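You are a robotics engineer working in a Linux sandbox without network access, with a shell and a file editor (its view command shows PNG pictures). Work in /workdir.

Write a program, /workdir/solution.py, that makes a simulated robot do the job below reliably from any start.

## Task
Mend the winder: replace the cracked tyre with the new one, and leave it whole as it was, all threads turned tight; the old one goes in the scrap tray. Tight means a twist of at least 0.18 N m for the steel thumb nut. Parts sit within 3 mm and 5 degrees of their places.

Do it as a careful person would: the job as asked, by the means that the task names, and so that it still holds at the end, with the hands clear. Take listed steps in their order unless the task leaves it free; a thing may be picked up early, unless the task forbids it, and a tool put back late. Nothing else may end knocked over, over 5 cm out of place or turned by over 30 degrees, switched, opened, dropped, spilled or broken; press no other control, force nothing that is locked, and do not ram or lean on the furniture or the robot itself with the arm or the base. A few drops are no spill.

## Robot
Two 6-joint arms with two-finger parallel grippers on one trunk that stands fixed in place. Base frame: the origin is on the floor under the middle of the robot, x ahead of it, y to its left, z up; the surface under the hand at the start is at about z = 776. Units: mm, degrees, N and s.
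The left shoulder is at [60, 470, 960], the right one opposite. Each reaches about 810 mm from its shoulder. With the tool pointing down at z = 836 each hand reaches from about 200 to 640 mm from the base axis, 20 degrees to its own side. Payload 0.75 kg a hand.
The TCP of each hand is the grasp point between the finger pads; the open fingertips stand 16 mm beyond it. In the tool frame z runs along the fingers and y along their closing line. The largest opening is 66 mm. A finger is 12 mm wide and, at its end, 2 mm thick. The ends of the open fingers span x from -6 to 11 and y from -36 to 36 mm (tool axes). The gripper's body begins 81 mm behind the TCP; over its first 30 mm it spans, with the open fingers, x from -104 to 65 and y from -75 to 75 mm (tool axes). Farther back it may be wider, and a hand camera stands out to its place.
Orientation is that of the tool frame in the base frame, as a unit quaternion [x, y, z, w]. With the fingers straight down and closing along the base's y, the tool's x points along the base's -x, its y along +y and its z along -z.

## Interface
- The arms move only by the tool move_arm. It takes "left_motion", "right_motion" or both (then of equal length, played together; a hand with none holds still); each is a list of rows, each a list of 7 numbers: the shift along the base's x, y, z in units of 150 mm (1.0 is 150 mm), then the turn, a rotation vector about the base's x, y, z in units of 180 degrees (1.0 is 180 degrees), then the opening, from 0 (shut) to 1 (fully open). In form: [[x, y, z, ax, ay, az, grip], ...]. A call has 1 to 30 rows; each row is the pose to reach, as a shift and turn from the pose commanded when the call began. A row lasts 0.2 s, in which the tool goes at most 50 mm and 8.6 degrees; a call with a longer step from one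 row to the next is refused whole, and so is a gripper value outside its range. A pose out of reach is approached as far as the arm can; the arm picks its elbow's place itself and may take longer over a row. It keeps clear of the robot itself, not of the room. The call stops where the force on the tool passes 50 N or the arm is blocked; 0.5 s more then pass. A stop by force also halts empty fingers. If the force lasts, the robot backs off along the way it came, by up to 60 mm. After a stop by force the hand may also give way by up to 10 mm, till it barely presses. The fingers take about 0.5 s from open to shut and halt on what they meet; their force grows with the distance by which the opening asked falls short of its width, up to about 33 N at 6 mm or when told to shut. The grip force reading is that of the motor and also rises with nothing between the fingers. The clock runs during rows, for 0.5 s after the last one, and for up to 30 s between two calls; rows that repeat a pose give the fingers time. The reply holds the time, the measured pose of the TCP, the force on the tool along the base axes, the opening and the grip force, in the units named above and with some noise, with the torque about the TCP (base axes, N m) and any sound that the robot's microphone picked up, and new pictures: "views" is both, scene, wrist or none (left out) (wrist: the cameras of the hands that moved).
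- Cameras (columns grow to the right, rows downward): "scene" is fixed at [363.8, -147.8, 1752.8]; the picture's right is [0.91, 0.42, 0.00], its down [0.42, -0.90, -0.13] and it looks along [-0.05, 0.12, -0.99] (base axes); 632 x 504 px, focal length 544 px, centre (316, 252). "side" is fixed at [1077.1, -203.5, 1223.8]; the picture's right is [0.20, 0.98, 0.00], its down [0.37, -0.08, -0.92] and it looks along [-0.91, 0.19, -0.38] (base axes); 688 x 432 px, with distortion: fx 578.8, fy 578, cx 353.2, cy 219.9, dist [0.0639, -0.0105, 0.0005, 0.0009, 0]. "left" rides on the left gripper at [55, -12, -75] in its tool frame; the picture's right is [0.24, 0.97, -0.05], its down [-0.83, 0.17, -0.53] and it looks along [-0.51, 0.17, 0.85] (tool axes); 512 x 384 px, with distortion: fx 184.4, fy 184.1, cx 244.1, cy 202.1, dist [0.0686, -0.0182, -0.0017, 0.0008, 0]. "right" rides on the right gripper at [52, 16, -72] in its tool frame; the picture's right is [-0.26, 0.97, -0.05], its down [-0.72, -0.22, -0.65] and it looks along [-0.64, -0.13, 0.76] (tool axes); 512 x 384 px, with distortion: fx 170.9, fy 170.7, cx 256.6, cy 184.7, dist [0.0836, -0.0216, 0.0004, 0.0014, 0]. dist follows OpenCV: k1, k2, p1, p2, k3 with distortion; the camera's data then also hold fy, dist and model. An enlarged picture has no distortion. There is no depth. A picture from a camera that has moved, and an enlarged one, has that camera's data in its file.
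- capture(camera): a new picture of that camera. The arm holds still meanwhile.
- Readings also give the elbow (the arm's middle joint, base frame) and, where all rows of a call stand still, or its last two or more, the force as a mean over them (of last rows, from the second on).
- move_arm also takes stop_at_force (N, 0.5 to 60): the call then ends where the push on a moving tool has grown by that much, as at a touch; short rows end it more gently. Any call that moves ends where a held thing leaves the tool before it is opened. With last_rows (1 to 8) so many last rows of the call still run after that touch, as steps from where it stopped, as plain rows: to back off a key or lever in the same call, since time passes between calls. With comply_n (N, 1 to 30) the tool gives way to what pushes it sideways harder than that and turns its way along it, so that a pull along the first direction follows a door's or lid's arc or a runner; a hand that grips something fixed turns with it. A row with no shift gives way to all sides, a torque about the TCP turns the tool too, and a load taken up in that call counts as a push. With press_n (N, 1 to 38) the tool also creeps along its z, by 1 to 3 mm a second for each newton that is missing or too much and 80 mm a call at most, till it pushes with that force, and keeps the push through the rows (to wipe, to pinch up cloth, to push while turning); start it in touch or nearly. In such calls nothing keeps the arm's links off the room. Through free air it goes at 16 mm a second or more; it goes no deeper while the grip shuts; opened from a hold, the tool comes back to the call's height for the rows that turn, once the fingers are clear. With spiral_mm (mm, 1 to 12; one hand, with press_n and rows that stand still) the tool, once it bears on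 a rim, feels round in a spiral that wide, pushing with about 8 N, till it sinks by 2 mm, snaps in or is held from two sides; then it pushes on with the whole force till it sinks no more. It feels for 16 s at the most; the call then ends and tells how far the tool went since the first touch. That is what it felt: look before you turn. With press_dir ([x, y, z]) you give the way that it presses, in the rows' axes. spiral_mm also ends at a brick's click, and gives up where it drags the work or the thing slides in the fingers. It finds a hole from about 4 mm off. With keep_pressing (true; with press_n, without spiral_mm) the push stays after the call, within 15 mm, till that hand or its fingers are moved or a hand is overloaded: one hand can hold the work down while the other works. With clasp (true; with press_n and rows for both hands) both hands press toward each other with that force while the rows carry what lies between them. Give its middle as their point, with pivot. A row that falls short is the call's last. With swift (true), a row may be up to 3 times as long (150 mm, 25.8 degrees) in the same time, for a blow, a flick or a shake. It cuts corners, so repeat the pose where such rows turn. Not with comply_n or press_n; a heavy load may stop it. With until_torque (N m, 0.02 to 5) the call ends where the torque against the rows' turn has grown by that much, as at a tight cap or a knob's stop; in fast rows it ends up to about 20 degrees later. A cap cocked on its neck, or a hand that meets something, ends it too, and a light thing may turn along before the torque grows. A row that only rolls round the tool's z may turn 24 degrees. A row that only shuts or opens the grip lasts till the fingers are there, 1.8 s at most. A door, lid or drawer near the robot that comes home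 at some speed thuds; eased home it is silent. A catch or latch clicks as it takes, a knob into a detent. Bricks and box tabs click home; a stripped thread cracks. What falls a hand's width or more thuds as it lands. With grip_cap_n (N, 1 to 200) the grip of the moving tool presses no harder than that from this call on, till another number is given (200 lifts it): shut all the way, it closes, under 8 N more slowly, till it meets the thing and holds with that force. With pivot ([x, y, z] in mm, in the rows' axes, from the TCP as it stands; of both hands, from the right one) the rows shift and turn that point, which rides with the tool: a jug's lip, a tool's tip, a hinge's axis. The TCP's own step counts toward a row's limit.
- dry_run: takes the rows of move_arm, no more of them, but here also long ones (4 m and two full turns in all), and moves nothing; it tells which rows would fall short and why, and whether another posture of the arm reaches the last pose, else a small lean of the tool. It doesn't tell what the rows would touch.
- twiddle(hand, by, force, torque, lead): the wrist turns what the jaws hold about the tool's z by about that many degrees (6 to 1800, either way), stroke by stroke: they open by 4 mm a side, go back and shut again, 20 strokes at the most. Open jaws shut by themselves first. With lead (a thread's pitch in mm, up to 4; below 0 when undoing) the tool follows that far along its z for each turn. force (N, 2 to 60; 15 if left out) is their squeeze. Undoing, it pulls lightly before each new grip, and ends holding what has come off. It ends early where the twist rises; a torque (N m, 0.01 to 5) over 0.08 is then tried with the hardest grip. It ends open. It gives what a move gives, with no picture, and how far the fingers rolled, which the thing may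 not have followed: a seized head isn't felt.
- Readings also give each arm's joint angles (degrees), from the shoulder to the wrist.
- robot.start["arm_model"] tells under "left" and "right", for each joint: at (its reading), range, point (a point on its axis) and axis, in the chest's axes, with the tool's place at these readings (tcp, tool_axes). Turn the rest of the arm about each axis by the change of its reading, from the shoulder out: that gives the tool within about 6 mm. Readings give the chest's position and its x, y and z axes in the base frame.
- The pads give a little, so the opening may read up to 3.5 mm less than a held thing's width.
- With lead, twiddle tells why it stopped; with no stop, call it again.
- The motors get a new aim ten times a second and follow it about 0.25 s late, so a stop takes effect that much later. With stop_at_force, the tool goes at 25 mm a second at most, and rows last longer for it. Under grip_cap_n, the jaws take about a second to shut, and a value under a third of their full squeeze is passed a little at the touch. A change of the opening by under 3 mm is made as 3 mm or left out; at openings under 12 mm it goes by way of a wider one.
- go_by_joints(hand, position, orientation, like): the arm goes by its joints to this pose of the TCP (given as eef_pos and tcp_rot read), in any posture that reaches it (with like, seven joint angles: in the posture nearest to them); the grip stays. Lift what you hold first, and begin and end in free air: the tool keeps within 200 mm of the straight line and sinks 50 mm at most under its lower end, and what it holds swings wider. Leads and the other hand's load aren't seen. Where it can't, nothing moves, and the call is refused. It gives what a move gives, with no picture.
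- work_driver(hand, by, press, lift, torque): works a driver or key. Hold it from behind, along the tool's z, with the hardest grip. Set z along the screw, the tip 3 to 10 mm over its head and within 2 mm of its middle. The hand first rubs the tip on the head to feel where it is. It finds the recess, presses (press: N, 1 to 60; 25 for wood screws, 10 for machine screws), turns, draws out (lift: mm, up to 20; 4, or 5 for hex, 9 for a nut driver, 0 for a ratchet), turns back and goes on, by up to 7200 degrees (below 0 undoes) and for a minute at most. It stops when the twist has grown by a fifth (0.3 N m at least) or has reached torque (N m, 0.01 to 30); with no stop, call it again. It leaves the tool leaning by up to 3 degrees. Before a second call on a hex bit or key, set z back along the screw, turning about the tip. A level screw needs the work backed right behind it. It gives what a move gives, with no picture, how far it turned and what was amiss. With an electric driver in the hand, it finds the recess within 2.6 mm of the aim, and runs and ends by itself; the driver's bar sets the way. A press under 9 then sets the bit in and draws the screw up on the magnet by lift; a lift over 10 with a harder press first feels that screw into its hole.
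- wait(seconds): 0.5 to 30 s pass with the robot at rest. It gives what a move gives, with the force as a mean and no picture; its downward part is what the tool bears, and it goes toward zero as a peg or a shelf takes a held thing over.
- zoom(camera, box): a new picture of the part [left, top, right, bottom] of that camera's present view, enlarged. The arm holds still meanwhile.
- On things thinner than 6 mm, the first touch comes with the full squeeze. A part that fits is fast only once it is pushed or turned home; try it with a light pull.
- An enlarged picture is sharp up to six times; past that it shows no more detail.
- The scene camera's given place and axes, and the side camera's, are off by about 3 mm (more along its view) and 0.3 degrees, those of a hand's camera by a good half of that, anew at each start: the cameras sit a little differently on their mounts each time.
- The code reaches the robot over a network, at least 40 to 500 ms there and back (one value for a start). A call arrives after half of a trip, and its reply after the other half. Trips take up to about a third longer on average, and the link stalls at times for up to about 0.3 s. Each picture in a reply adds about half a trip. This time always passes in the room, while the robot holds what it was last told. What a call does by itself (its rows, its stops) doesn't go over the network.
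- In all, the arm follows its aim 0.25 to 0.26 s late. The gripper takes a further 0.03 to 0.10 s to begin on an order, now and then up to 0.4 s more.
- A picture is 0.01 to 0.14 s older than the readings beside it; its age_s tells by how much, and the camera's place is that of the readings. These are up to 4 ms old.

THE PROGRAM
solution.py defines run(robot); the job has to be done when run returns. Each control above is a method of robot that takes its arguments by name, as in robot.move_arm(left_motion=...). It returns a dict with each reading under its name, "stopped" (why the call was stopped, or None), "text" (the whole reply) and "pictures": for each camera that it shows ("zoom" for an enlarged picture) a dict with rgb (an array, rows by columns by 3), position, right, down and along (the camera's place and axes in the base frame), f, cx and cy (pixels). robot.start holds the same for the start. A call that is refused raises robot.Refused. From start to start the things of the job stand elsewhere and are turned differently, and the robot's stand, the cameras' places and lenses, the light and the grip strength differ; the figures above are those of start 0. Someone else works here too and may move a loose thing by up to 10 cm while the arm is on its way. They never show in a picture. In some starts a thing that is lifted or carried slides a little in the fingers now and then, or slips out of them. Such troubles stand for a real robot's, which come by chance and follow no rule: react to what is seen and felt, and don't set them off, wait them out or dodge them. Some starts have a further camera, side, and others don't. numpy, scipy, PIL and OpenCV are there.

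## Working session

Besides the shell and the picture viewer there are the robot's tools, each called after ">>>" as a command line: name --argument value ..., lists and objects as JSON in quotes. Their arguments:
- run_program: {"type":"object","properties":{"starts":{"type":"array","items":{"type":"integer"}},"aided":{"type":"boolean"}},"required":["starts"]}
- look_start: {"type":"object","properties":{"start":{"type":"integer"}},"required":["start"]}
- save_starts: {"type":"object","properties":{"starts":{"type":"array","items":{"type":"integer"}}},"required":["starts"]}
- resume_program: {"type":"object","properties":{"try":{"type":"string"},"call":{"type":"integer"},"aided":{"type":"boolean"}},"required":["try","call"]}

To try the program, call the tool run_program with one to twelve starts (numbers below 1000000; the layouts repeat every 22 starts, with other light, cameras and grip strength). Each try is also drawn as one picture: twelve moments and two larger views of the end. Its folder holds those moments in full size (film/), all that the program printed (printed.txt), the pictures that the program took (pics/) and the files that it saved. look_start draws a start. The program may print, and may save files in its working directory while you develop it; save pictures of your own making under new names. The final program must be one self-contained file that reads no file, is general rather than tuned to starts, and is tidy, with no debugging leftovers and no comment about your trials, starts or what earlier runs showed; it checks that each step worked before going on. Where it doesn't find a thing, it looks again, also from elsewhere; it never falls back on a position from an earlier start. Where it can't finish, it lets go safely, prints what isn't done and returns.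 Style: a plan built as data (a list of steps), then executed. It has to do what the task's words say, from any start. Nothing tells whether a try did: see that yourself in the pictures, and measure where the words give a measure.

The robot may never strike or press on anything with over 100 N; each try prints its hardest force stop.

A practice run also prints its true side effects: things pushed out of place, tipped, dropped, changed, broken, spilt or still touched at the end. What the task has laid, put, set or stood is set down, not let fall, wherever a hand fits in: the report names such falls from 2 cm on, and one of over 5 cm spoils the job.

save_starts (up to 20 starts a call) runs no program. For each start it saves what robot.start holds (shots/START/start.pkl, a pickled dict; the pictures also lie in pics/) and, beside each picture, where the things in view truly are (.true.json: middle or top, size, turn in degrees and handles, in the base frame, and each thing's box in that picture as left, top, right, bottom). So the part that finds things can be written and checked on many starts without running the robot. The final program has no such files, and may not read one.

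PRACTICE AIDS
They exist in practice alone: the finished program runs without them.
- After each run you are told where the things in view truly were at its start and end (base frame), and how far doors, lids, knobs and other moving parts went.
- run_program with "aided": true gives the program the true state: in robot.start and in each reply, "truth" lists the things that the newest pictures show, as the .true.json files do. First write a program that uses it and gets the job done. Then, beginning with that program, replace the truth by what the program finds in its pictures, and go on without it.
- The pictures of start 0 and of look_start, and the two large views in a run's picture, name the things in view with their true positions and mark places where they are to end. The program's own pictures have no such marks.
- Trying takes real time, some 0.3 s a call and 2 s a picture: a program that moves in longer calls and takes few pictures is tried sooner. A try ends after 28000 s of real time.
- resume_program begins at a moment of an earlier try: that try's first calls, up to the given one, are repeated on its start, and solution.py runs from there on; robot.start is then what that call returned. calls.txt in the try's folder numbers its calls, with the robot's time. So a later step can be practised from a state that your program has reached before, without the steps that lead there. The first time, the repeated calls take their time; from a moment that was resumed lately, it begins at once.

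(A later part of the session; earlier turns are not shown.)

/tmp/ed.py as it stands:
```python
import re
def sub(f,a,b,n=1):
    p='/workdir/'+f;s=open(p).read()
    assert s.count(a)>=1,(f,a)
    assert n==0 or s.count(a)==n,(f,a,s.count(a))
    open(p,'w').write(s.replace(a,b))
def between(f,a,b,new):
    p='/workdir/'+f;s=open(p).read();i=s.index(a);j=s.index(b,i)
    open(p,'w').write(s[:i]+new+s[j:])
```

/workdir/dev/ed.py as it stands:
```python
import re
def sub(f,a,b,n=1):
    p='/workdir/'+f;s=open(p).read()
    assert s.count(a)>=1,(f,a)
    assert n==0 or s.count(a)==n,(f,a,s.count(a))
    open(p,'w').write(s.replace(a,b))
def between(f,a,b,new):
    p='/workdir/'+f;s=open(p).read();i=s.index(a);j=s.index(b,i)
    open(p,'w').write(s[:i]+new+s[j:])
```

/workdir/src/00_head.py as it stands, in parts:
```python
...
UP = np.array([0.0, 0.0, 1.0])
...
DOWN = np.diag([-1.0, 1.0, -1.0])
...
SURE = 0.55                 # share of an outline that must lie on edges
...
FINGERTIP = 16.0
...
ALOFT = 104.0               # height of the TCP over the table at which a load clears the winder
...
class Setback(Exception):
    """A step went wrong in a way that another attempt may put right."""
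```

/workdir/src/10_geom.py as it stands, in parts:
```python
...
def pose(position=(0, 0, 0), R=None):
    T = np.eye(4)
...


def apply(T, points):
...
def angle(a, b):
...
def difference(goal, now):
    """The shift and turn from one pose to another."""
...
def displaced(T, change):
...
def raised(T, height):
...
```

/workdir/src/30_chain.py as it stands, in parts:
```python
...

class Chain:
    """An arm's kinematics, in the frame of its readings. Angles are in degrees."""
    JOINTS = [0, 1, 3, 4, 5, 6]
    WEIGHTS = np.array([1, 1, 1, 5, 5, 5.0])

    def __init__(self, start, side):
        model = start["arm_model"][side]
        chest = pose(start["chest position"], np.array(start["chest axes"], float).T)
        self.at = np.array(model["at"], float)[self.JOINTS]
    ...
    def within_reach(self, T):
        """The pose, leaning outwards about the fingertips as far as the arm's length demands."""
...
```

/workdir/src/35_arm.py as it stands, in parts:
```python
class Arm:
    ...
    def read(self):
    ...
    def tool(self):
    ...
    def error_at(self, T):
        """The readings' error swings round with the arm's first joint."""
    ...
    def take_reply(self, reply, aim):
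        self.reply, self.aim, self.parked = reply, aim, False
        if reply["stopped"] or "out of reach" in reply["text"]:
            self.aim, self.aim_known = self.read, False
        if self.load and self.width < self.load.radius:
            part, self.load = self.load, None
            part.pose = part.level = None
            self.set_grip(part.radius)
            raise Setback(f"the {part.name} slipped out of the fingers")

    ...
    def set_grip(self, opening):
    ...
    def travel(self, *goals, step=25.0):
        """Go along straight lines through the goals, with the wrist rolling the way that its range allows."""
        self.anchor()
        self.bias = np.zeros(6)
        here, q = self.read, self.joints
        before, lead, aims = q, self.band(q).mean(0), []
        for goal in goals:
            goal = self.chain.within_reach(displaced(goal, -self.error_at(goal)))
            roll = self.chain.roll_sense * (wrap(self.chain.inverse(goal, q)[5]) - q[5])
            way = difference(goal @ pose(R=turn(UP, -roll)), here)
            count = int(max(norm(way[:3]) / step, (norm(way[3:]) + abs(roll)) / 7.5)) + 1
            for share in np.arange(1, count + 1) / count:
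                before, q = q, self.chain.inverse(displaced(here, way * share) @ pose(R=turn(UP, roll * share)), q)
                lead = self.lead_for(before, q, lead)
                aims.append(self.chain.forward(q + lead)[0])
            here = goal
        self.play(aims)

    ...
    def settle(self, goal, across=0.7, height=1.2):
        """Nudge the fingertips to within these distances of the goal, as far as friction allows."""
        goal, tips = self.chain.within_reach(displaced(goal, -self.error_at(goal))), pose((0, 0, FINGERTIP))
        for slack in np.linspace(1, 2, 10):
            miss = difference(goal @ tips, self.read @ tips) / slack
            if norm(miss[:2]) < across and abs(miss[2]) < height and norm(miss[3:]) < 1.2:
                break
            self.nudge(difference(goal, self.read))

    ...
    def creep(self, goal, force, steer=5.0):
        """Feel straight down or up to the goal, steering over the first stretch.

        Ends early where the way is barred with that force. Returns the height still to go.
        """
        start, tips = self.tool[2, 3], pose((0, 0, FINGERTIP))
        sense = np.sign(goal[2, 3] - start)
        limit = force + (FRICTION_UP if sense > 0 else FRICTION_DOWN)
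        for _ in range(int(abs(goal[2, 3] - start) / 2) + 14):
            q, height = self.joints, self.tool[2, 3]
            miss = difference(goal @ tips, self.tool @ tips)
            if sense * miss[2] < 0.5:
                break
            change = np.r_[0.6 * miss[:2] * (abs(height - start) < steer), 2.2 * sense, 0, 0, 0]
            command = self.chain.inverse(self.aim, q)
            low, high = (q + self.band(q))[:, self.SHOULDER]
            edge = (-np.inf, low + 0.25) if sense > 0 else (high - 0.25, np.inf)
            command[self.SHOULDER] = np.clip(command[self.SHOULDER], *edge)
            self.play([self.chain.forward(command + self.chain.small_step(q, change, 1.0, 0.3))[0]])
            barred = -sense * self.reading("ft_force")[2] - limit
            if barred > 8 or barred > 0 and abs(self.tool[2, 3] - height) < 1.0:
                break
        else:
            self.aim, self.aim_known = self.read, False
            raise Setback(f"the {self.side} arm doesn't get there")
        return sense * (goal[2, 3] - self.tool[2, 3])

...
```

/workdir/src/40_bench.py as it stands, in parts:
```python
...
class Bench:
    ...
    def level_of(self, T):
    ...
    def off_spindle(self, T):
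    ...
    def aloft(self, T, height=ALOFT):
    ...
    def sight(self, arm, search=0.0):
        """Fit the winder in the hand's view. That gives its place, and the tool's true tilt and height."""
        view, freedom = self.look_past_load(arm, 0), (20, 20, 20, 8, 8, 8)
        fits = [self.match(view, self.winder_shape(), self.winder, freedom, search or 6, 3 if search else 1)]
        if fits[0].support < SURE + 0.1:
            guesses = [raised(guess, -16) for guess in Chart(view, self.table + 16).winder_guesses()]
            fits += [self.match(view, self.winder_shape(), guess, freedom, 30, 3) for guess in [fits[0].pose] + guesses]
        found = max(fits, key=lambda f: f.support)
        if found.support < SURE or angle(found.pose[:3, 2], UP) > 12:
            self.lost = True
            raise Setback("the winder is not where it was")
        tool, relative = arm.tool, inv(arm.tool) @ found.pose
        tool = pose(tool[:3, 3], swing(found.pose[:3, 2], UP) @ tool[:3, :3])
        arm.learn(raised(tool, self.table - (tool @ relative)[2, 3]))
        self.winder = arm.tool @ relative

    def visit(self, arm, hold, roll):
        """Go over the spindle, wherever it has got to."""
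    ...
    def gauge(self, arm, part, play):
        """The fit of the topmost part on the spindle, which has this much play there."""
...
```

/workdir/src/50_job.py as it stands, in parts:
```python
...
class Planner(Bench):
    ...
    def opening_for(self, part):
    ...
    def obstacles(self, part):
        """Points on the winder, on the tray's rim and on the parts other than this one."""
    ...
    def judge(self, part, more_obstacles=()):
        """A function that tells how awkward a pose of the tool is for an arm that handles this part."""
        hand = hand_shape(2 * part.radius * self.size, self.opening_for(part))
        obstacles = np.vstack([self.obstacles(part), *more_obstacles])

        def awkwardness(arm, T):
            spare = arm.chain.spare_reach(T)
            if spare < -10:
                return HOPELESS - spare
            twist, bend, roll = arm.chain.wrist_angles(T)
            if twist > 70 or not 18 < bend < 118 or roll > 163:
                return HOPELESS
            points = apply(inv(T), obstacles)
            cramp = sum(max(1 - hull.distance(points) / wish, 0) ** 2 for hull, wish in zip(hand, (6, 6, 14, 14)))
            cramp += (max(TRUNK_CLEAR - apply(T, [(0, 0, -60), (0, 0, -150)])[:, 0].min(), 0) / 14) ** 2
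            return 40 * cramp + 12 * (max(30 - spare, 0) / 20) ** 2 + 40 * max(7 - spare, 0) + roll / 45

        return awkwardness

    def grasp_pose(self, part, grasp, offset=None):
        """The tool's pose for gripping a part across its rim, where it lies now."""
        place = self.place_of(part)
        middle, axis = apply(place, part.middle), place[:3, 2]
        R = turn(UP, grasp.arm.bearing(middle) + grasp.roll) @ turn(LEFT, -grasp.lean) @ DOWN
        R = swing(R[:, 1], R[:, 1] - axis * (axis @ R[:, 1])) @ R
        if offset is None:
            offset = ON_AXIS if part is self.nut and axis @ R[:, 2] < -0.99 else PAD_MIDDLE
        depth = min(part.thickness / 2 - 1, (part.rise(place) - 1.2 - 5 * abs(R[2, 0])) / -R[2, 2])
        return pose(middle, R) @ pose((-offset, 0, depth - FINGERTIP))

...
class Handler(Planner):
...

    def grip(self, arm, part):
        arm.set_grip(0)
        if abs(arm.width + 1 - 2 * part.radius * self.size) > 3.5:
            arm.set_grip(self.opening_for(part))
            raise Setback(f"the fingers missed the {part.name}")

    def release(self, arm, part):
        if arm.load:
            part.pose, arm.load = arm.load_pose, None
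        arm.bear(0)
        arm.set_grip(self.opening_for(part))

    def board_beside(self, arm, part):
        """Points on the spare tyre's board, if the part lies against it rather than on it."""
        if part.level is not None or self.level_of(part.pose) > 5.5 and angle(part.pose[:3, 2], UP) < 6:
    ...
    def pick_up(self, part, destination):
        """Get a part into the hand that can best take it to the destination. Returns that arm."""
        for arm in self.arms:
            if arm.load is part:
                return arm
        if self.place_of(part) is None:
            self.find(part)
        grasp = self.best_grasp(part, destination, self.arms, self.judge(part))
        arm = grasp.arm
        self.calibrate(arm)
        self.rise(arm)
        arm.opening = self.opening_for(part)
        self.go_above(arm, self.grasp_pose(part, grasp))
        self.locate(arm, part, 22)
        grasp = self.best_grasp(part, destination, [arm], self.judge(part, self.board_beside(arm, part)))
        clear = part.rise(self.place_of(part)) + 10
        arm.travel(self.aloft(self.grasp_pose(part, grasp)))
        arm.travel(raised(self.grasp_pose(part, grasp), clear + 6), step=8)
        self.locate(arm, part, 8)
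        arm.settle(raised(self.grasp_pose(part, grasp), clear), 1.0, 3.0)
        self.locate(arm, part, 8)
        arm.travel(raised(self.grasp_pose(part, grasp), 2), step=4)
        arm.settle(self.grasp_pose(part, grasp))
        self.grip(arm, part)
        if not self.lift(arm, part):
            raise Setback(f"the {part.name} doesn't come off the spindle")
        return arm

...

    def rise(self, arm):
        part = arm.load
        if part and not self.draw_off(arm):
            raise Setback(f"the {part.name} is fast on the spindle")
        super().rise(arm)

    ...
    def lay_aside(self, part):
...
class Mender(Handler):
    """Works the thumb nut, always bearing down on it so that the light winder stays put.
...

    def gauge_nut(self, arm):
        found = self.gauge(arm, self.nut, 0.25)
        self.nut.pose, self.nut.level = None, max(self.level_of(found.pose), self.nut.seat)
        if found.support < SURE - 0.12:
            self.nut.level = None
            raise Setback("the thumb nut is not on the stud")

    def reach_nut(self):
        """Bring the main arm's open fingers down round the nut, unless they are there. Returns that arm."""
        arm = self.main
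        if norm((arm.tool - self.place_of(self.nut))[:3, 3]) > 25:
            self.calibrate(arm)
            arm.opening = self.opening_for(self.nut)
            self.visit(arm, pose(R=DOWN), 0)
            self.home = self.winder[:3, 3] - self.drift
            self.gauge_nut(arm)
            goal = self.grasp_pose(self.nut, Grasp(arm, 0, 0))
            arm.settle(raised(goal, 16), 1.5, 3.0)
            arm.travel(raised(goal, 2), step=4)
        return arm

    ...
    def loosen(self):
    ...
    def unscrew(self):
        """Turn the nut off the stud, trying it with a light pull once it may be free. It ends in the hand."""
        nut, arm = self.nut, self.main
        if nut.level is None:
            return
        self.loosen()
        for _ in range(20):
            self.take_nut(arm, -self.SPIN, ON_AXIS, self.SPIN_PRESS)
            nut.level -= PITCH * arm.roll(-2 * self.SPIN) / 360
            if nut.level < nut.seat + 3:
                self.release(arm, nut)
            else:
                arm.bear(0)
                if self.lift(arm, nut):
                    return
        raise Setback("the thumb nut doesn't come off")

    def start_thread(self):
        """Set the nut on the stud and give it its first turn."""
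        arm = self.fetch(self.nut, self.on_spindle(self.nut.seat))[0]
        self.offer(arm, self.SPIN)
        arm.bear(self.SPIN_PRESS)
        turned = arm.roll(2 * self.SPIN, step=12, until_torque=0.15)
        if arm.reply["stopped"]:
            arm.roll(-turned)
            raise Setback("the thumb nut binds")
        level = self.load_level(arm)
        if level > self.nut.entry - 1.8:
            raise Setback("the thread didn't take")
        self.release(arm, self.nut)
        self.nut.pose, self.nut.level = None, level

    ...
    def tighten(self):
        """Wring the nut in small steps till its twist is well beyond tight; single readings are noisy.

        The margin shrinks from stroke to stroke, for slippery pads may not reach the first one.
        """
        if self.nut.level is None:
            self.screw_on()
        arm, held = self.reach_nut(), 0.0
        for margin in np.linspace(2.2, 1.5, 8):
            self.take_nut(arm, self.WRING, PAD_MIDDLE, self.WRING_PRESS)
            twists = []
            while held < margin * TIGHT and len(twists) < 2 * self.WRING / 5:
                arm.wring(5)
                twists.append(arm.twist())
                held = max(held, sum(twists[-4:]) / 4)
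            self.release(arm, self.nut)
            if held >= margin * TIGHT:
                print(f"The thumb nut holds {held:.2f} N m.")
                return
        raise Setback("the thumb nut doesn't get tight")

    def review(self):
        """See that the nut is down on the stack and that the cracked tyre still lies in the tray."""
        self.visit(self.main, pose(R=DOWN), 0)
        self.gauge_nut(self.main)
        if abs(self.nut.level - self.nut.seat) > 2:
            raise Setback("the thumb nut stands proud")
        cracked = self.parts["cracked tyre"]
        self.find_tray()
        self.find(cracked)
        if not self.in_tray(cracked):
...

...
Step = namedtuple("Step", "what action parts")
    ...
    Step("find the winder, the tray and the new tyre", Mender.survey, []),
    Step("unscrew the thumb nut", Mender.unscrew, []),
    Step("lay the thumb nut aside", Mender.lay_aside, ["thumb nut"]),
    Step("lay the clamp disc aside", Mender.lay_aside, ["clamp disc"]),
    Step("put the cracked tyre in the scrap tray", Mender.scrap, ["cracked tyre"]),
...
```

```bash
cd /workdir && cp -r src old/src_028 && cat > /tmp/e.py <<'E'
exec(open('/workdir/dev/ed.py').read())
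J='src/50_job.py'
sub(J,"""        obstacles = np.vstack([self.obstacles(part), *more_obstacles])
""","""        obstacles = np.vstack([self.obstacles(part), *more_obstacles])
        beyond_stack = obstacles[norm(obstacles[:, :2] - self.winder[:2, 3], axis=1) > 34]
""")
sub(J,"points = apply(inv(T), obstacles)","points = apply(inv(T), beyond_stack if self.off_spindle(T @ TIPS) < 7 else obstacles)")
sub(J,"(part.rise(place) - 1.2 - 5 * abs(R[2, 0]))","(part.rise(place) - 1.4 - 6 * abs(R[2, 0]))")
sub(J,'''        arm.settle(self.grasp_pose(part, grasp))
        self.grip(arm, part)
''','''        arm.settle(self.grasp_pose(part, grasp))
        self.grip(arm, part)
''')
between(J,"    def grip(self, arm, part):","    def release(",'''    def grip(self, arm, part):
        """Shut the fingers on a part. If they meet something wider under it, try a little higher."""
        for _ in range(3):
            arm.set_grip(0)
            excess = arm.width + 1 - 2 * part.radius * self.size
            if abs(excess) < 3.5:
                return
            arm.set_grip(self.opening_for(part))
            if excess < 0:
                break
            arm.creep(raised(arm.tool, 1.2), 6)
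        raise Setback(f"the fingers missed the {part.name}")

''')
between(J,"    def gauge_nut(self, arm):","    def reach_nut(",'''    def gauge_nut(self, arm):
        """Measure the nut's level on the stud. From close by the view may mislead, so it counts only from aloft."""
        found = self.gauge(arm, self.nut, 0.25)
        if found.support < SURE - 0.12:
            if self.is_aloft(arm):
                self.nut.level = None
            self.rise(arm)
            raise Setback("the thumb nut is not seen on the stud")
        self.nut.pose, self.nut.level = None, max(self.level_of(found.pose), self.nut.seat)

''')
sub(J,'''        nut, arm = self.nut, self.main
        if nut.level is None:
            return
        self.loosen()''','''        nut, arm = self.nut, self.main
        self.loosen()''')
sub(J,'''    def start_thread(self):''','''    def take_nut_off(self):
        if self.nut.level is not None:
            self.unscrew()
        self.lay_aside(self.nut)

    def start_thread(self):''')
sub(J,'''    Step("unscrew the thumb nut", Mender.unscrew, []),
    Step("lay the thumb nut aside", Mender.lay_aside, ["thumb nut"]),
''','''    Step("unscrew the thumb nut and lay it aside", Mender.take_nut_off, []),
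''')
sub(J,'''        self.visit(self.main, pose(R=DOWN), 0)
        self.gauge_nut(self.main)''','''        if self.nut.level is None:
            self.tighten()
        self.visit(self.main, pose(R=DOWN), 0)
        self.gauge_nut(self.main)''')
B='src/40_bench.py'
sub(B,'''    def rise(self, arm):
        if arm.tool[2, 3] < self.table + ALOFT - 8:
''','''    def is_aloft(self, arm):
        return arm.tool[2, 3] > self.table + ALOFT - 8

    def rise(self, arm):
        if not self.is_aloft(arm):
''')
sub(B,"if found.support < SURE or angle(found.pose[:3, 2], UP) > 12:","if found.support < SURE - 0.06 or angle(found.pose[:3, 2], UP) > 12:")
A='src/35_arm.py'
sub(A,'''        else:
            self.aim, self.aim_known = self.read, False
            raise Setback(f"the {self.side} arm doesn't get there")
''','''        else:
            if barred < -force:
                self.aim, self.aim_known = self.read, False
                raise Setback(f"the {self.side} arm doesn't get there")
''')
sub(A,"""        goal, tips = self.chain.within_reach(displaced(goal, -self.error_at(goal))), pose((0, 0, FINGERTIP))
        for slack in np.linspace(1, 2, 10):
            miss = difference(goal @ tips, self.read @ tips) / slack""","""        goal = self.chain.within_reach(displaced(goal, -self.error_at(goal)))
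        for slack in np.linspace(1, 2, 10):
            miss = difference(goal @ TIPS, self.read @ TIPS) / slack""")
sub(A,"start, tips = self.tool[2, 3], pose((0, 0, FINGERTIP))","start = self.tool[2, 3]")
sub(A,"difference(goal @ tips, self.tool @ tips)","difference(goal @ TIPS, self.tool @ TIPS)")
sub('src/30_chain.py',"""class Chain:""","""TIPS = pose((0, 0, FINGERTIP))


class Chain:""")
E
python3 /tmp/e.py && ./build.sh
```

```text
(no output)
```

>>> run_program --starts '[123,220,221,222,223,224,225,226,227,228,229,230]'

```text
start 123: the program ran to its end; ended at 747 s after 505 calls; force stops 0; side effects: none; picture: runs/029_start123/film.png
truly, at the start (base frame, mm): table bobbin winder middle [422.0, -1.0, 821.0], turned -104.0 degrees; new tyre middle [577.0, 179.0, 800.0], turned 111.0 degrees; brass clamp disc middle [419.0, -12.0, 841.0], turned -104.0 degrees; steel thumb nut middle [419.0, -12.0, 852.0], turned -104.0 degrees; cracked tyre middle [419.0, -12.0, 832.0], turned -104.0 degrees; scrap top [453.0, -225.0, 791.0], turned -101.0 degrees; scrap tray middle [453.0, -225.0, 798.0], turned -101.0 degrees; spare tyre board middle [575.0, 142.0, 791.0], turned -103.0 degrees
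truly, at the end (base frame, mm): table bobbin winder middle [419.0, -10.0, 821.0], turned -104.0 degrees; new tyre middle [417.0, -21.0, 832.0], turned 91.0 degrees; brass clamp disc middle [417.0, -20.0, 841.0], turned -109.0 degrees; steel thumb nut middle [416.0, -21.0, 852.0], turned -75.0 degrees; cracked tyre middle [454.0, -226.0, 797.0], turned -124.0 degrees; scrap top [454.0, -225.0, 792.0], turned -101.0 degrees; steel ruler middle [615.0, -466.0, 788.0], turned 114.0 degrees; scrap tray middle [454.0, -225.0, 798.0], turned -101.0 degrees; tailors chalk middle [609.0, -728.0, 791.0], turned -52.0 degrees; dotted cloth strip middle [460.0, -879.0, 788.0], its own corners [[396.0, -966.0, 788.0], [462.0, -984.0, 789.0], [520.0, -792.0, 788.0], [454.0, -774.0, 788.0]], 100% lying open
The thumb nut holds 0.41 N m.
The winder is mended.

start 220: the program ran to its end; ended at 708 s after 581 calls; force stops 0; side effects: none; picture: runs/029_start220/film.png
truly, at the start (base frame, mm): table bobbin winder middle [397.0, -50.0, 808.0], turned -40.0 degrees; new tyre middle [471.0, -271.0, 789.0], turned 9.0 degrees; brass clamp disc middle [406.0, -57.0, 829.0], turned -40.0 degrees; steel thumb nut middle [406.0, -57.0, 840.0], turned -40.0 degrees; cracked tyre middle [406.0, -57.0, 819.0], turned -40.0 degrees; scrap top [472.0, 136.0, 780.0], turned 100.0 degrees; spare tyre board middle [467.0, -257.0, 779.0], turned 72.0 degrees; scrap tray middle [472.0, 136.0, 787.0], turned 100.0 degrees; steel ruler middle [616.0, -453.0, 776.0], turned 124.0 degrees
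truly, at the end (base frame, mm): table bobbin winder middle [397.0, -50.0, 808.0], turned -47.0 degrees; new tyre middle [405.0, -58.0, 819.0], turned 125.0 degrees; brass clamp disc middle [405.0, -59.0, 828.0], turned -47.0 degrees; steel thumb nut middle [405.0, -59.0, 839.0], turned 68.0 degrees; cracked tyre middle [473.0, 134.0, 785.0], turned -26.0 degrees; scrap top [472.0, 135.0, 780.0], turned 100.0 degrees; tailors chalk middle [555.0, -646.0, 779.0], turned -47.0 degrees; spare tyre board middle [467.0, -250.0, 779.0], turned 72.0 degrees; steel ruler middle [616.0, -453.0, 776.0], turned 124.0 degrees
The thumb nut holds 0.38 N m.
The winder is mended.

start 221: the program ran to its end; ended at 684 s after 439 calls; force stops 6, the hardest at 50 N; side effects: none; picture: runs/029_start221/film.png
truly, at the start (base frame, mm): table bobbin winder middle [403.0, 29.0, 807.0], turned -141.0 degrees; new tyre middle [431.0, -165.0, 788.0], turned 9.0 degrees; brass clamp disc middle [394.0, 22.0, 827.0], turned -141.0 degrees; steel thumb nut middle [394.0, 22.0, 838.0], turned -141.0 degrees; cracked tyre middle [394.0, 22.0, 818.0], turned -141.0 degrees; scrap top [496.0, 206.0, 779.0], turned 114.0 degrees; scrap tray middle [496.0, 206.0, 786.0], turned 114.0 degrees; spare tyre board middle [457.0, -169.0, 779.0], turned 43.0 degrees
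truly, at the end (base frame, mm): table bobbin winder middle [326.0, -127.0, 807.0], turned -131.0 degrees; new tyre middle [329.0, 69.0, 781.0], turned 46.0 degrees; brass clamp disc middle [397.0, 157.0, 780.0], turned -136.0 degrees; steel thumb nut middle [344.0, 115.0, 782.0], turned 174.0 degrees; cracked tyre middle [500.0, 204.0, 785.0], turned -124.0 degrees; scrap top [497.0, 205.0, 779.0], turned 114.0 degrees; tailors chalk middle [613.0, -585.0, 779.0], turned -99.0 degrees; steel ruler middle [636.0, -402.0, 776.0], turned 126.0 degrees; scrap tray middle [497.0, 205.0, 786.0], turned 114.0 degrees; spare tyre board middle [459.0, -161.0, 779.0], turned 43.0 degrees
fit the new tyre: the new tyre doesn't sit right
fit the new tyre: the right arm was stopped in row 2 (right hand): the force on the tool passed its limit at 50 N (the readings are from after the stop); the commanded pose is now the measured one
fit the new tyre: the right arm was stopped in row 2 (right hand): the force on the tool passed its limit at 50 N (the readings are from after the stop); the commanded pose is now the measured one
fit the new tyre: the right arm was stopped in row 2 (right hand): the force on the tool passed its limit at 50 N (the readings are from after the stop); the commanded pose is now the measured one
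fit the new tyre: the right arm was stopped in row 2 (right hand): the force on the tool passed its limit at 50 N (the readings are from after the stop); the commanded pose is now the measured one
fit the new tyre: the right arm was stopped in row 3 (right hand): the force on the tool passed its limit at 50 N (the readings are from after the stop); the commanded pose is now the measured one
fit the new tyre: the right arm was stopped in row 5 (right hand): the force on the tool passed its limit at 50 N (the readings are from after the stop); the commanded pose is now the measured one
fit the new tyre: the new tyre is not where it was
fit the new tyre: the new tyre is not where it was
fit the new tyre: the winder is not where it was
Not done: fit the new tyre; put the clamp disc back; screw the thumb nut on; keep the winder in its place; tighten the thumb nut; look the work over

start 222: the program ran to its end; ended at 645 s after 525 calls; force stops 0; side effects: none; picture: runs/029_start222/film.png
truly, at the start (base frame, mm): table bobbin winder middle [461.0, -22.0, 812.0], turned -104.0 degrees; new tyre middle [469.0, -190.0, 792.0], turned -176.0 degrees; brass clamp disc middle [458.0, -33.0, 832.0], turned -104.0 degrees; steel thumb nut middle [458.0, -33.0, 844.0], turned -104.0 degrees; cracked tyre middle [458.0, -33.0, 823.0], turned -104.0 degrees; scrap top [521.0, 194.0, 783.0], turned -106.0 degrees; scrap tray middle [521.0, 194.0, 791.0], turned -106.0 degrees; spare tyre board middle [472.0, -250.0, 783.0], turned -119.0 degrees
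truly, at the end (base frame, mm): table bobbin winder middle [460.0, -21.0, 812.0], turned -105.0 degrees; new tyre middle [457.0, -31.0, 823.0], turned 133.0 degrees; brass clamp disc middle [457.0, -32.0, 832.0], turned -31.0 degrees; steel thumb nut middle [457.0, -32.0, 843.0], turned -51.0 degrees; cracked tyre middle [532.0, 189.0, 788.0], turned -85.0 degrees; scrap top [522.0, 193.0, 783.0], turned -106.0 degrees; spare tyre board middle [472.0, -250.0, 783.0], turned -119.0 degrees; tailors chalk middle [600.0, -712.0, 783.0], turned -107.0 degrees; steel ruler middle [657.0, -423.0, 779.0], turned 121.0 degrees
The thumb nut holds 0.40 N m.
The winder is mended.

start 223: the program ran to its end; ended at 662 s after 562 calls; force stops 0; side effects: none; picture: runs/029_start223/film.png
truly, at the start (base frame, mm): table bobbin winder middle [433.0, 37.0, 804.0], turned -68.0 degrees; new tyre middle [376.0, 261.0, 784.0], turned 53.0 degrees; brass clamp disc middle [437.0, 26.0, 826.0], turned -68.0 degrees; steel thumb nut middle [437.0, 26.0, 837.0], turned -68.0 degrees; cracked tyre middle [437.0, 26.0, 816.0], turned -68.0 degrees; scrap top [354.0, -227.0, 774.0], turned -90.0 degrees; scrap tray middle [354.0, -227.0, 781.0], turned -90.0 degrees; spare tyre board middle [399.0, 244.0, 774.0], turned -108.0 degrees; steel washer middle [670.0, -61.0, 773.0], turned 121.0 degrees; steel ruler middle [586.0, -401.0, 771.0], turned 128.0 degrees; steel washer middle [692.0, -227.0, 773.0], turned 51.0 degrees
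truly, at the end (base frame, mm): table bobbin winder middle [423.0, 37.0, 804.0], turned -74.0 degrees; new tyre middle [426.0, 25.0, 816.0], turned 26.0 degrees; brass clamp disc middle [426.0, 26.0, 826.0], turned -111.0 degrees; steel thumb nut middle [426.0, 26.0, 837.0], turned -22.0 degrees; cracked tyre middle [357.0, -230.0, 780.0], turned -86.0 degrees; scrap top [357.0, -231.0, 774.0], turned -90.0 degrees; paper ball middle [264.0, 713.0, 783.0], turned -37.0 degrees; spare tyre board middle [399.0, 245.0, 774.0], turned -108.0 degrees; scrap tray middle [357.0, -231.0, 781.0], turned -90.0 degrees; steel ruler middle [586.0, -401.0, 771.0], turned 128.0 degrees; tailors chalk middle [614.0, -646.0, 774.0], turned -33.0 degrees; iron heat dial middle [648.0, 693.0, 853.0], turned to 0.0 degrees (shut 0.0, open 270.0); dotted tie cloth middle [653.0, 411.0, 784.0], its own corners [[503.0, 525.0, 784.0], [510.0, 303.0, 783.0], [790.0, 308.0, 784.0], [783.0, 530.0, 787.0]], 100% lying open; iron middle [634.0, 691.0, 849.0], turned 6.0 degrees; silicone iron rest middle [634.0, 691.0, 774.0], turned -84.0 degrees; pressing mat middle [674.0, 414.0, 777.0], turned -88.0 degrees
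truly, parts that move: iron heat dial turns from 0 (shut) to 270 (open) degrees: 0 at the start, 0 to 0 on the way, 0 at the end
The thumb nut holds 0.38 N m.
The winder is mended.

start 224: the program ran to its end; ended at 689 s after 510 calls; force stops 0; side effects: none; picture: runs/029_start224/film.png
truly, at the start (base frame, mm): table bobbin winder middle [410.0, -122.0, 811.0], turned -99.0 degrees; new tyre middle [396.0, 79.0, 790.0], turned 133.0 degrees; brass clamp disc middle [408.0, -134.0, 832.0], turned -99.0 degrees; steel thumb nut middle [408.0, -134.0, 843.0], turned -99.0 degrees; cracked tyre middle [408.0, -134.0, 822.0], turned -99.0 degrees; scrap top [387.0, -368.0, 781.0], turned -63.0 degrees; spare tyre board middle [386.0, 114.0, 781.0], turned -94.0 degrees; scrap tray middle [387.0, -368.0, 787.0], turned -63.0 degrees; steel ruler middle [617.0, -520.0, 777.0], turned 128.0 degrees; steel washer middle [724.0, -348.0, 779.0], turned 51.0 degrees; pen cap middle [753.0, -509.0, 783.0], turned -59.0 degrees
truly, at the end (base frame, mm): table bobbin winder middle [405.0, -129.0, 811.0], turned -100.0 degrees; new tyre middle [402.0, -140.0, 822.0], turned 28.0 degrees; brass clamp disc middle [403.0, -140.0, 832.0], turned -147.0 degrees; steel thumb nut middle [402.0, -141.0, 843.0], turned -116.0 degrees; cracked tyre middle [379.0, -371.0, 786.0], turned -126.0 degrees; scrap top [387.0, -368.0, 781.0], turned -63.0 degrees; paper ball middle [299.0, 595.0, 789.0], turned -38.0 degrees; scrap tray middle [387.0, -368.0, 787.0], turned -63.0 degrees; steel ruler middle [617.0, -520.0, 777.0], turned 128.0 degrees; iron heat dial middle [702.0, 558.0, 866.0], turned to 0.0 degrees (shut 0.0, open 270.0); tailors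 chalk middle [634.0, -714.0, 780.0], turned -89.0 degrees; iron middle [686.0, 559.0, 863.0], turned -3.0 degrees; silicone iron rest middle [686.0, 559.0, 780.0], turned -93.0 degrees
truly, parts that move: iron heat dial turns from 0 (shut) to 270 (open) degrees: 0 at the start, 0 to 0 on the way, 0 at the end
The thumb nut holds 0.40 N m.
The winder is mended.

start 225: the program ran to its end; ended at 653 s after 553 calls; force stops 0; side effects: none; picture: runs/029_start225/film.png
truly, at the start (base frame, mm): table bobbin winder middle [408.0, -9.0, 808.0], turned -82.0 degrees; new tyre middle [495.0, 213.0, 789.0], turned 35.0 degrees; brass clamp disc middle [410.0, -21.0, 829.0], turned -82.0 degrees; steel thumb nut middle [410.0, -21.0, 840.0], turned -82.0 degrees; cracked tyre middle [410.0, -21.0, 819.0], turned -82.0 degrees; scrap top [447.0, -215.0, 780.0], turned -118.0 degrees; scrap tray middle [447.0, -215.0, 787.0], turned -118.0 degrees; spare tyre board middle [528.0, 197.0, 780.0], turned -90.0 degrees; steel ruler middle [629.0, -428.0, 776.0], turned 120.0 degrees
truly, at the end (base frame, mm): table bobbin winder middle [403.0, -19.0, 808.0], turned -83.0 degrees; new tyre middle [405.0, -30.0, 819.0], turned 15.0 degrees; brass clamp disc middle [405.0, -30.0, 829.0], turned -82.0 degrees; steel thumb nut middle [405.0, -31.0, 839.0], turned -46.0 degrees; cracked tyre middle [448.0, -216.0, 785.0], turned -102.0 degrees; scrap top [448.0, -215.0, 780.0], turned -118.0 degrees; tailors chalk middle [578.0, -654.0, 779.0], turned -86.0 degrees; scrap tray middle [448.0, -215.0, 787.0], turned -118.0 degrees; steel ruler middle [629.0, -428.0, 776.0], turned 120.0 degrees
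The thumb nut holds 0.43 N m.
The winder is mended.

start 226: the program ran to its end; ended at 698 s after 572 calls; force stops 0; side effects: none; picture: runs/029_start226/film.png
truly, at the start (base frame, mm): table bobbin winder middle [347.0, -80.0, 804.0], turned -91.0 degrees; new tyre middle [360.0, 152.0, 781.0], turned 38.0 degrees; brass clamp disc middle [346.0, -92.0, 825.0], turned -91.0 degrees; steel thumb nut middle [346.0, -92.0, 836.0], turned -91.0 degrees; cracked tyre middle [346.0, -92.0, 815.0], turned -91.0 degrees; scrap top [360.0, -283.0, 775.0], turned -63.0 degrees; scrap tray middle [360.0, -283.0, 781.0], turned -63.0 degrees; spare tyre board middle [413.0, 104.0, 775.0], turned -79.0 degrees; steel ruler middle [571.0, -501.0, 771.0], turned 127.0 degrees; steel washer middle [660.0, -163.0, 773.0], turned 120.0 degrees; steel washer middle [681.0, -330.0, 773.0], turned 50.0 degrees
truly, at the end (base frame, mm): table bobbin winder middle [346.0, -84.0, 804.0], turned -93.0 degrees; new tyre middle [345.0, -96.0, 815.0], turned -151.0 degrees; brass clamp disc middle [345.0, -95.0, 825.0], turned -101.0 degrees; steel thumb nut middle [345.0, -96.0, 836.0], turned 0.0 degrees; cracked tyre middle [358.0, -283.0, 780.0], turned -113.0 degrees; scrap top [360.0, -282.0, 775.0], turned -63.0 degrees; paper ball middle [266.0, 617.0, 783.0], turned -39.0 degrees; scrap tray middle [360.0, -282.0, 781.0], turned -63.0 degrees; steel ruler middle [571.0, -501.0, 771.0], turned 127.0 degrees; iron heat dial middle [677.0, 644.0, 851.0], turned to 0.0 degrees (shut 0.0, open 270.0); iron middle [663.0, 644.0, 848.0], turned 2.0 degrees; silicone iron rest middle [663.0, 644.0, 774.0], turned -88.0 degrees
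truly, parts that move: iron heat dial turns from 0 (shut) to 270 (open) degrees: 0 at the start, 0 to 0 on the way, 0 at the end
The thumb nut holds 0.43 N m.
The winder is mended.

start 227: the program ran to its end; ended at 886 s after 588 calls; force stops 0; side effects: none; picture: runs/029_start227/film.png
truly, at the start (base frame, mm): table bobbin winder middle [403.0, 89.0, 822.0], turned -103.0 degrees; new tyre middle [483.0, 266.0, 795.0], turned 27.0 degrees; brass clamp disc middle [400.0, 78.0, 843.0], turned -103.0 degrees; steel thumb nut middle [400.0, 78.0, 854.0], turned -103.0 degrees; cracked tyre middle [400.0, 78.0, 833.0], turned -103.0 degrees; scrap top [462.0, -168.0, 794.0], turned -88.0 degrees; scrap tray middle [462.0, -168.0, 801.0], turned -88.0 degrees; spare tyre board middle [419.0, 320.0, 793.0], turned -122.0 degrees; steel ruler middle [668.0, -313.0, 790.0], turned 130.0 degrees
truly, at the end (base frame, mm): table bobbin winder middle [395.0, 103.0, 822.0], turned -108.0 degrees; new tyre middle [391.0, 92.0, 833.0], turned -5.0 degrees; brass clamp disc middle [391.0, 93.0, 843.0], turned 179.0 degrees; steel thumb nut middle [391.0, 92.0, 854.0], turned 32.0 degrees; cracked tyre middle [464.0, -169.0, 799.0], turned -130.0 degrees; scrap top [462.0, -168.0, 794.0], turned -88.0 degrees; spare tyre board middle [419.0, 320.0, 793.0], turned -122.0 degrees; tailors chalk middle [638.0, -546.0, 793.0], turned -66.0 degrees; scrap tray middle [462.0, -168.0, 801.0], turned -88.0 degrees
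lay the clamp disc aside: something has been put on the free place
The thumb nut holds 0.35 N m.
The winder is mended.

start 228: the program ran to its end; ended at 744 s after 536 calls; force stops 0; side effects: none; picture: runs/029_start228/film.png
truly, at the start (base frame, mm): table bobbin winder middle [418.0, -55.0, 808.0], turned -93.0 degrees; new tyre middle [450.0, -251.0, 789.0], turned 27.0 degrees; brass clamp disc middle [418.0, -66.0, 828.0], turned -93.0 degrees; steel thumb nut middle [418.0, -66.0, 838.0], turned -93.0 degrees; cracked tyre middle [418.0, -66.0, 819.0], turned -93.0 degrees; scrap top [449.0, 199.0, 780.0], turned 12.0 degrees; scrap tray middle [449.0, 199.0, 787.0], turned 12.0 degrees; spare tyre board middle [488.0, -239.0, 780.0], turned -88.0 degrees
truly, at the end (base frame, mm): table bobbin winder middle [413.0, -61.0, 808.0], turned -95.0 degrees; new tyre middle [412.0, -72.0, 818.0], turned 3.0 degrees; brass clamp disc middle [412.0, -72.0, 828.0], turned -72.0 degrees; steel thumb nut middle [412.0, -72.0, 838.0], turned 11.0 degrees; cracked tyre middle [455.0, 199.0, 785.0], turned -72.0 degrees; scrap top [449.0, 198.0, 780.0], turned 12.0 degrees; spare tyre board middle [483.0, -237.0, 780.0], turned -90.0 degrees; scrap tray middle [449.0, 198.0, 787.0], turned 12.0 degrees; dotted tie cloth middle [682.0, 409.0, 789.0], its own corners [[519.0, 505.0, 790.0], [551.0, 285.0, 789.0], [828.0, 323.0, 789.0], [797.0, 542.0, 792.0]], 100% lying open
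The thumb nut holds 0.37 N m.
The winder is mended.

start 229: the program ran to its end; ended at 752 s after 543 calls; force stops 0; side effects: none; picture: runs/029_start229/film.png
truly, at the start (base frame, mm): table bobbin winder middle [425.0, -26.0, 823.0], turned -88.0 degrees; new tyre middle [550.0, 206.0, 795.0], turned -166.0 degrees; brass clamp disc middle [426.0, -38.0, 843.0], turned -88.0 degrees; steel thumb nut middle [426.0, -38.0, 854.0], turned -88.0 degrees; cracked tyre middle [426.0, -38.0, 834.0], turned -88.0 degrees; scrap top [418.0, -258.0, 794.0], turned -112.0 degrees; scrap tray middle [418.0, -258.0, 800.0], turned -112.0 degrees; spare tyre board middle [473.0, 222.0, 794.0], turned 103.0 degrees; steel ruler middle [620.0, -454.0, 790.0], turned 119.0 degrees
truly, at the end (base frame, mm): table bobbin winder middle [412.0, -44.0, 823.0], turned -110.0 degrees; new tyre middle [408.0, -55.0, 834.0], turned 43.0 degrees; brass clamp disc middle [408.0, -55.0, 843.0], turned -107.0 degrees; steel thumb nut middle [408.0, -55.0, 854.0], turned 75.0 degrees; cracked tyre middle [415.0, -260.0, 799.0], turned -106.0 degrees; scrap top [418.0, -258.0, 794.0], turned -112.0 degrees; scrap tray middle [418.0, -258.0, 800.0], turned -112.0 degrees; tailors chalk middle [567.0, -703.0, 793.0], turned -89.0 degrees; steel ruler middle [620.0, -454.0, 790.0], turned 119.0 degrees; spare tyre board middle [473.0, 222.0, 794.0], turned 103.0 degrees
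The thumb nut holds 0.37 N m.
The winder is mended.

start 230: the program ran to its end; ended at 626 s after 478 calls; force stops 0; side effects: none; picture: runs/029_start230/film.png
truly, at the start (base frame, mm): table bobbin winder middle [349.0, 27.0, 810.0], turned -90.0 degrees; new tyre middle [458.0, -172.0, 792.0], turned 70.0 degrees; brass clamp disc middle [349.0, 16.0, 830.0], turned -90.0 degrees; steel thumb nut middle [349.0, 16.0, 841.0], turned -90.0 degrees; cracked tyre middle [349.0, 16.0, 821.0], turned -90.0 degrees; scrap top [389.0, 234.0, 783.0], turned 72.0 degrees; spare tyre board middle [430.0, -194.0, 783.0], turned -93.0 degrees; scrap tray middle [389.0, 234.0, 790.0], turned 72.0 degrees
truly, at the end (base frame, mm): table bobbin winder middle [346.0, 34.0, 810.0], turned -91.0 degrees; new tyre middle [346.0, 23.0, 821.0], turned 90.0 degrees; brass clamp disc middle [346.0, 23.0, 830.0], turned -122.0 degrees; steel thumb nut middle [346.0, 22.0, 841.0], turned 5.0 degrees; cracked tyre middle [389.0, 235.0, 788.0], turned -68.0 degrees; scrap top [390.0, 234.0, 783.0], turned 72.0 degrees; scrap tray middle [390.0, 234.0, 790.0], turned 72.0 degrees; spare tyre board middle [427.0, -190.0, 783.0], turned -92.0 degrees; tailors chalk middle [654.0, -535.0, 782.0], turned -89.0 degrees; steel ruler middle [627.0, -361.0, 779.0], turned 129.0 degrees; dotted tie cloth middle [676.0, 452.0, 792.0], its own corners [[522.0, 563.0, 792.0], [535.0, 340.0, 792.0], [814.0, 353.0, 792.0], [802.0, 574.0, 795.0]], 100% lying open
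truly, parts that move: iron heat dial turns from 0 (shut) to 270 (open) degrees: 0 at the start, 0 to 0 on the way, 0 at the end
The thumb nut holds 0.40 N m.
The winder is mended.
```

```bash
cd /workdir && sed -n '/^== 4/,/was stopped/p' runs/029_start221/trace.txt | grep -v "fit#.*sight" | cut -c1-165 | tail -62; grep "sight err\|^==" runs/029_start229/trace.txt | awk '/^==/{printf "\n%s: ",$0;next}{printf "%s:%s ",$1,$NF}'
```

```text
== 4 fit the new tyre call 288
 289 best_grasp right (0, 12) new tyre [  48.8 -201.3    1.3] tilt [-0.6 -0.5] 1 []
 290 travel miss [ 1.4 -0.7  1.   0.1 -0.   0. ] l [118.1 162.4 103. ] tilt [ 1.3 -1.6] j6 -1 F[-1.9  0.6 -7.9] tw -0.04 w 57.2 sp 84
 291 travel miss [-1.7 -0.4 -1.3 -0.2  0.6  0.2] l [-82.5 476.8 223.7] tilt [0.6 0.2] j6 -1 F[10.4  1.5  2.4] tw 0.00 w 57.2 sp 265
 293 travel miss [ 0.8  3.2  1.4 -5.7  3.5  0.2] r [ -0.8  -3.2 138.6] tilt [3.5 5.7] j6 0 F[-14.8 -21.6  -3.7] tw -0.07 w 66.0 sp 7
 294 set_grip r [ -0.7  -1.4 138.5] tilt [3.4 5.5] j6 -0 F[-12.4 -20.5  -4.1] tw -0.06 w 61.9 sp 5 0.1
 295    fit#61 calibrate_camera 0.66 0.18 n130 moved [ 0.7 -2.  -0.8] [ 0. -0.  0.]
 296 set_grip r [ -1.1  -1.9 132.6] tilt [3.2 5.1] j6 -0 F[ 9.5 13.1  3.1] tw -0.07 w 35.9 sp 6 0.0
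 297    fit#62 calibrate_camera 0.70 0.20 n121 moved [-0.1 -3.2  1.1] [ 0.  0. -0.]
 297 calibrate_camera mount [ 45.1  19.1 -70.5]
 298 sight err [0.  0.  3.8 0.7 0.3 0. ] W [385.7  41.  777.6] -144.4
 298 calibrate table 777.6 size 0.971 mount [ 45.1  19.1 -70.5]
 299 travel miss [-0.9 -0.  -1.7 -0.2  0.1 -0.2] r [  48.7 -201.2  105.7] tilt [9.3 7.8] j6 0 F[11.6 10.3 -1.3] tw -0.02 w 58.0 sp 149
 300    fit#64 recognise 0.91 0.75 n132 moved [ 0.1 -3.5  4.1] [-1.   0.8 -0. ]
 300 recognise new tyre (array([ 433.1, -164. ,  788.2]), '0', '0.91 0.77') []
 302 best_grasp right (-40, -32) new tyre [  47.4 -205.     5.2] tilt [0.2 0.4] 0 []
 303 travel miss [ 0.5  0.4  2.   0.2  0.2 -0.2] r [  57.8 -205.4  102. ] tilt [-30.2  -0.3] j6 35 F[-22.4 -13.5  -0.6] tw -0.03 w 58.0 sp 24
 304 travel miss [-0.1 -0.2 -0.7  0.1  0.3 -0.1] r [  58.4 -204.8   43.5] tilt [-30.1  -0.1] j6 33 F[4.5 4.2 3.5] tw -0.05 w 58.0 sp 29
 305    fit#65 recognise 0.96 0.90 n134 moved [-3.9 -3.  -0.5] [ 1.3 -0.2 -0. ]
 305 recognise new tyre (array([ 429.1, -166.9,  787.7]), '1', '0.96 0.91') []
 308 settle 3 calls miss [ 0.5  0.6  2.   0.2 -0.2 -0. ] r [  53.7 -208.8   34.2] tilt [-30.5   1. ] j6 31 F[13.7  8.6 -2.4] tw -0.04 w 58.0 sp 37
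 309    fit#66 recognise 0.96 0.92 n134 moved [-0.2  0.2 -0.3] [ 0.4  0.  -0. ]
 309 recognise new tyre (array([ 428.9, -166.7,  787.4]), '1', '0.96 0.92') []
 310 travel miss [ 0.2  0.3 -0.8  0.1 -0.2  0.4] r [  53.7 -208.4   23.1] tilt [-30.5   1.5] j6 30 F[15.4  7.8  9.3] tw -0.13 w 58.0 sp 38
 320 settle 10 calls miss [-1.3 -0.8 -3.  -0.4  0.6  0.3] r [  55.2 -207.3   23.3] tilt [-29.8   1.9] j6 30 F[14.2  7.  14.4] tw -0.40 w 58.2 sp 38
 321 set_grip r [  55.7 -207.8   23.3] tilt [-29.4   1.8] j6 30 F[15.6  7.9 13.2] tw -0.32 w 43.2 sp 40 33.1
 322 travel miss [-1.3  0.6 -0.5  0.1  0.2 -0. ] r [  57.  -208.4  104.5] tilt [-29.2   1.7] j6 33 F[ 0.4  0.  -6.9] tw -0.02 w 43.2 sp 32
 323 travel miss [ 1.3  1.7  2.1  0.4 -0.3 -0.3] r [  6.3 -11.7 101.9] tilt [-17.1  23.7] j6 95 F[-15.1 -16.7   1.3] tw 0.02 w 43.2 sp 28
 324 sight err [ 0.   0.   5.1  1.6  1.1 -0. ] W [379.9  39.6 777.6] -144.5
 325    fit#68 inspect_load 0.94 0.86 n119 moved [ 2.2 -1.3  0.5] [-1.5 -0.8  0. ]
 325 inspect_load in hand [-0.5 -1.8 21.1] [30.7  0.6] [ 4.2 -3.1 85. ] tilt [0.6 2. ]
 326 travel miss [-0.7 -0.3 -2.6 -0.1  0.2  0. ] r [ 8.4 -7.6 91.4] tilt [-17.4  25.3] j6 92 F[18.8 20.2 -1.9] tw 0.01 w 43.2 sp 37
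 326 settle 0 calls miss [-0.7 -0.3 -2.6 -0.1  0.2  0. ] r [ 8.4 -7.6 91.4] tilt [-17.4  25.3] j6 92 F[18.8 20.2 -1.9] tw 0.01 w 43.2 sp 37
 327 sight err [ 0.   0.   5.3  1.7  1.1 -0. ] W [380.2  40.4 777.6] -144.5
 328 travel miss [-1.4  0.1 -0.7 -0.1  0.1 -0.1] r [ 9.1 -8.  71.2] tilt [-17.5  25.2] j6 90 F[3.  3.6 5.1] tw -0.02 w 43.2 sp 38
 328 settle 0 calls miss [-1.4  0.1 -0.7 -0.1  0.1 -0.1] r [ 9.1 -8.  71.2] tilt [-17.5  25.2] j6 90 F[3.  3.6 5.1] tw -0.02 w 43.2 sp 38
 329 sight err [ 0.   0.   3.7  1.4  1.2 -0. ] W [380.8  41.  777.6] -144.2
 330 sight err [ 0.   0.   3.7  1.4  1.2 -0. ] W [380.8  41.  777.6] -144.2
 331    fit#72 inspect_load 0.90 0.81 n119 moved [-0. -0.  0.] [0.2 0.  0. ]
 331 inspect_load in hand [-0.4 -1.8 21.1] [30.6  0.5] [ 0.9 -0.7 51.6] tilt [-0.3 -0.1]
 333 settle 2 calls miss [-0.5  0.7 -1.4 -0.3  0.4  0.1] r [ 8.2 -8.6 67.1] tilt [-17.2  25.3] j6 90 F[4.  2.7 0.4] tw 0.01 w 43.2 sp 39
 334 sight err [ 0.   0.   5.7  1.2  1.  -0. ] W [381.   40.4 777.6] -144.2
 335    fit#74 inspect_load 0.90 0.78 n119 moved [ 0. -0.  0.] [-0.1 -0.1 -0. ]
 335 inspect_load in hand [-0.4 -1.8 21.1] [30.7  0.5] [ 0.5 -0.  51. ] tilt [-0.7 -0.2]
 340 settle 5 calls miss [ 0.  -0.4  0.9  0.1  0.1  0.1] r [ 7.7 -7.5 64.2] tilt [-17.5  25.1] j6 90 F[-9.6 -8.9 -3.5] tw -0.09 w 43.2 sp 38
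 346 creep 6 calls left 9.3 r [ 7.9 -7.4 59.7] tilt [-17.8  25.5] j6 89 F[ 4.9  3.3 10.7] tw -0.06 w 43.2 sp 38
 347 sight err [ 0.   0.   5.7  1.5  1.  -0. ] W [380.6  40.9 777.6] -144.4
 348    fit#76 inspect_load 0.74 0.59 n119 moved [-0. -0. -0.] [0.1 0.2 0. ]
 348 inspect_load in hand [-0.4 -1.8 21.1] [30.5  0.6] [ 0.4  0.2 41.8] tilt [ 0.7 -0.7]
 358 creep 10 calls left 6.2 r [ 8.6 -7.4 58.2] tilt [-17.9  26.8] j6 88 F[ 7.   6.4 23.3] tw -0.26 w 43.2 sp 42
 359 bear 0 r [ 8.3 -7.9 58.3] tilt [-17.8  26.7] j6 88 F[-6.1 -6.7 -2.7] tw -0.08 w 43.2 sp 42
 360 set_grip r [ 9.2 -8.7 58.7] tilt [-17.6  26.8] j6 88 F[-7.9 -7.4 -2.1] tw -0.01 w 58.0 sp 43 0.0
 361 travel miss [ 1.8  4.4 16.2  1.3 -0.3 -0.7] r [  7.4 -13.1  59. ] tilt [-18.2  25.5] j6 89 F[  0.    1.3 -15.8] tw 0.08 w 58.0 sp 42
 362 sight err [ 0.   0.   5.   1.3  0.8 -0. ] W [373.8  31.  777.6] -144.5
 363    fit#78 gauge 0.70 0.50 n124 moved [-0.5 -0.1  3.5] [-0.3  1.7  0. ]
 363 gauge [ 0.3  0.3 39.6] tilt [1.7 0.3] level 40.82
!! 363 fit the new tyre: the new tyre doesn't sit right
 364 travel miss [ 4.   7.7 39.7  3.1 -1.7 -0.4] r [ 10.2 -10.9  64.3] tilt [-19.6  22.8] j6 91 F[ 13.3  13.6 -23.3] tw 0.04 w 58.0 sp 39
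      STOP stopped in row 2 (right hand): the force on the tool passed its limit at 50 N (the readings are from after the stop); the commanded pose is now the measur
!! 365 fit the new tyre: the right arm was stopped in row 2 (right hand): the force on the tool passed its limit at 50 N (the readings are from after the stop); the 

== 0 find the winder, the tray and the new tyre call 0: 
== 1 unscrew the thumb nut and lay it aside call 13: 20:-87.4 23:-87.6 25:-87.0 27:-87.0 30:-87.4 35:-87.0 50:-87.0 60:-86.7 69:-86.4 81:-86.5 90:-86.7 99:-87.3 105:-87.1 118:-87.1 124:-86.6 136:-87.0 141:-86.7 
== 2 lay the clamp disc aside call 159: 163:-87.1 167:-87.1 170:-87.0 179:-87.2 185:-87.2 
== 3 put the cracked tyre in the scrap tray call 207: 211:-87.1 215:-87.2 217:-87.3 225:-87.2 230:-87.2 
== 4 fit the new tyre call 248: 258:-89.2 277:-89.0 280:-88.9 282:-88.7 283:-88.6 287:-88.6 306:-88.4 311:-88.6 
== 5 put the clamp disc back call 312: 332:-87.1 335:-87.2 336:-87.2 340:-87.2 356:-87.2 361:-87.1 
== 6 screw the thumb nut on call 362: 382:-87.1 385:-86.9 386:-86.9 389:-86.9 395:-87.0 399:-87.4 404:-88.2 414:-88.3 423:-88.6 435:-88.7 446:-88.9 456:-89.2 
== 7 keep the winder in its place call 462: 
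== 8 tighten the thumb nut call 462: 465:-88.3 493:-92.7 520:-99.7 
== 9 look the work over call 534: 537:-109.1 
== 10 take the hands clear call 543: 
```

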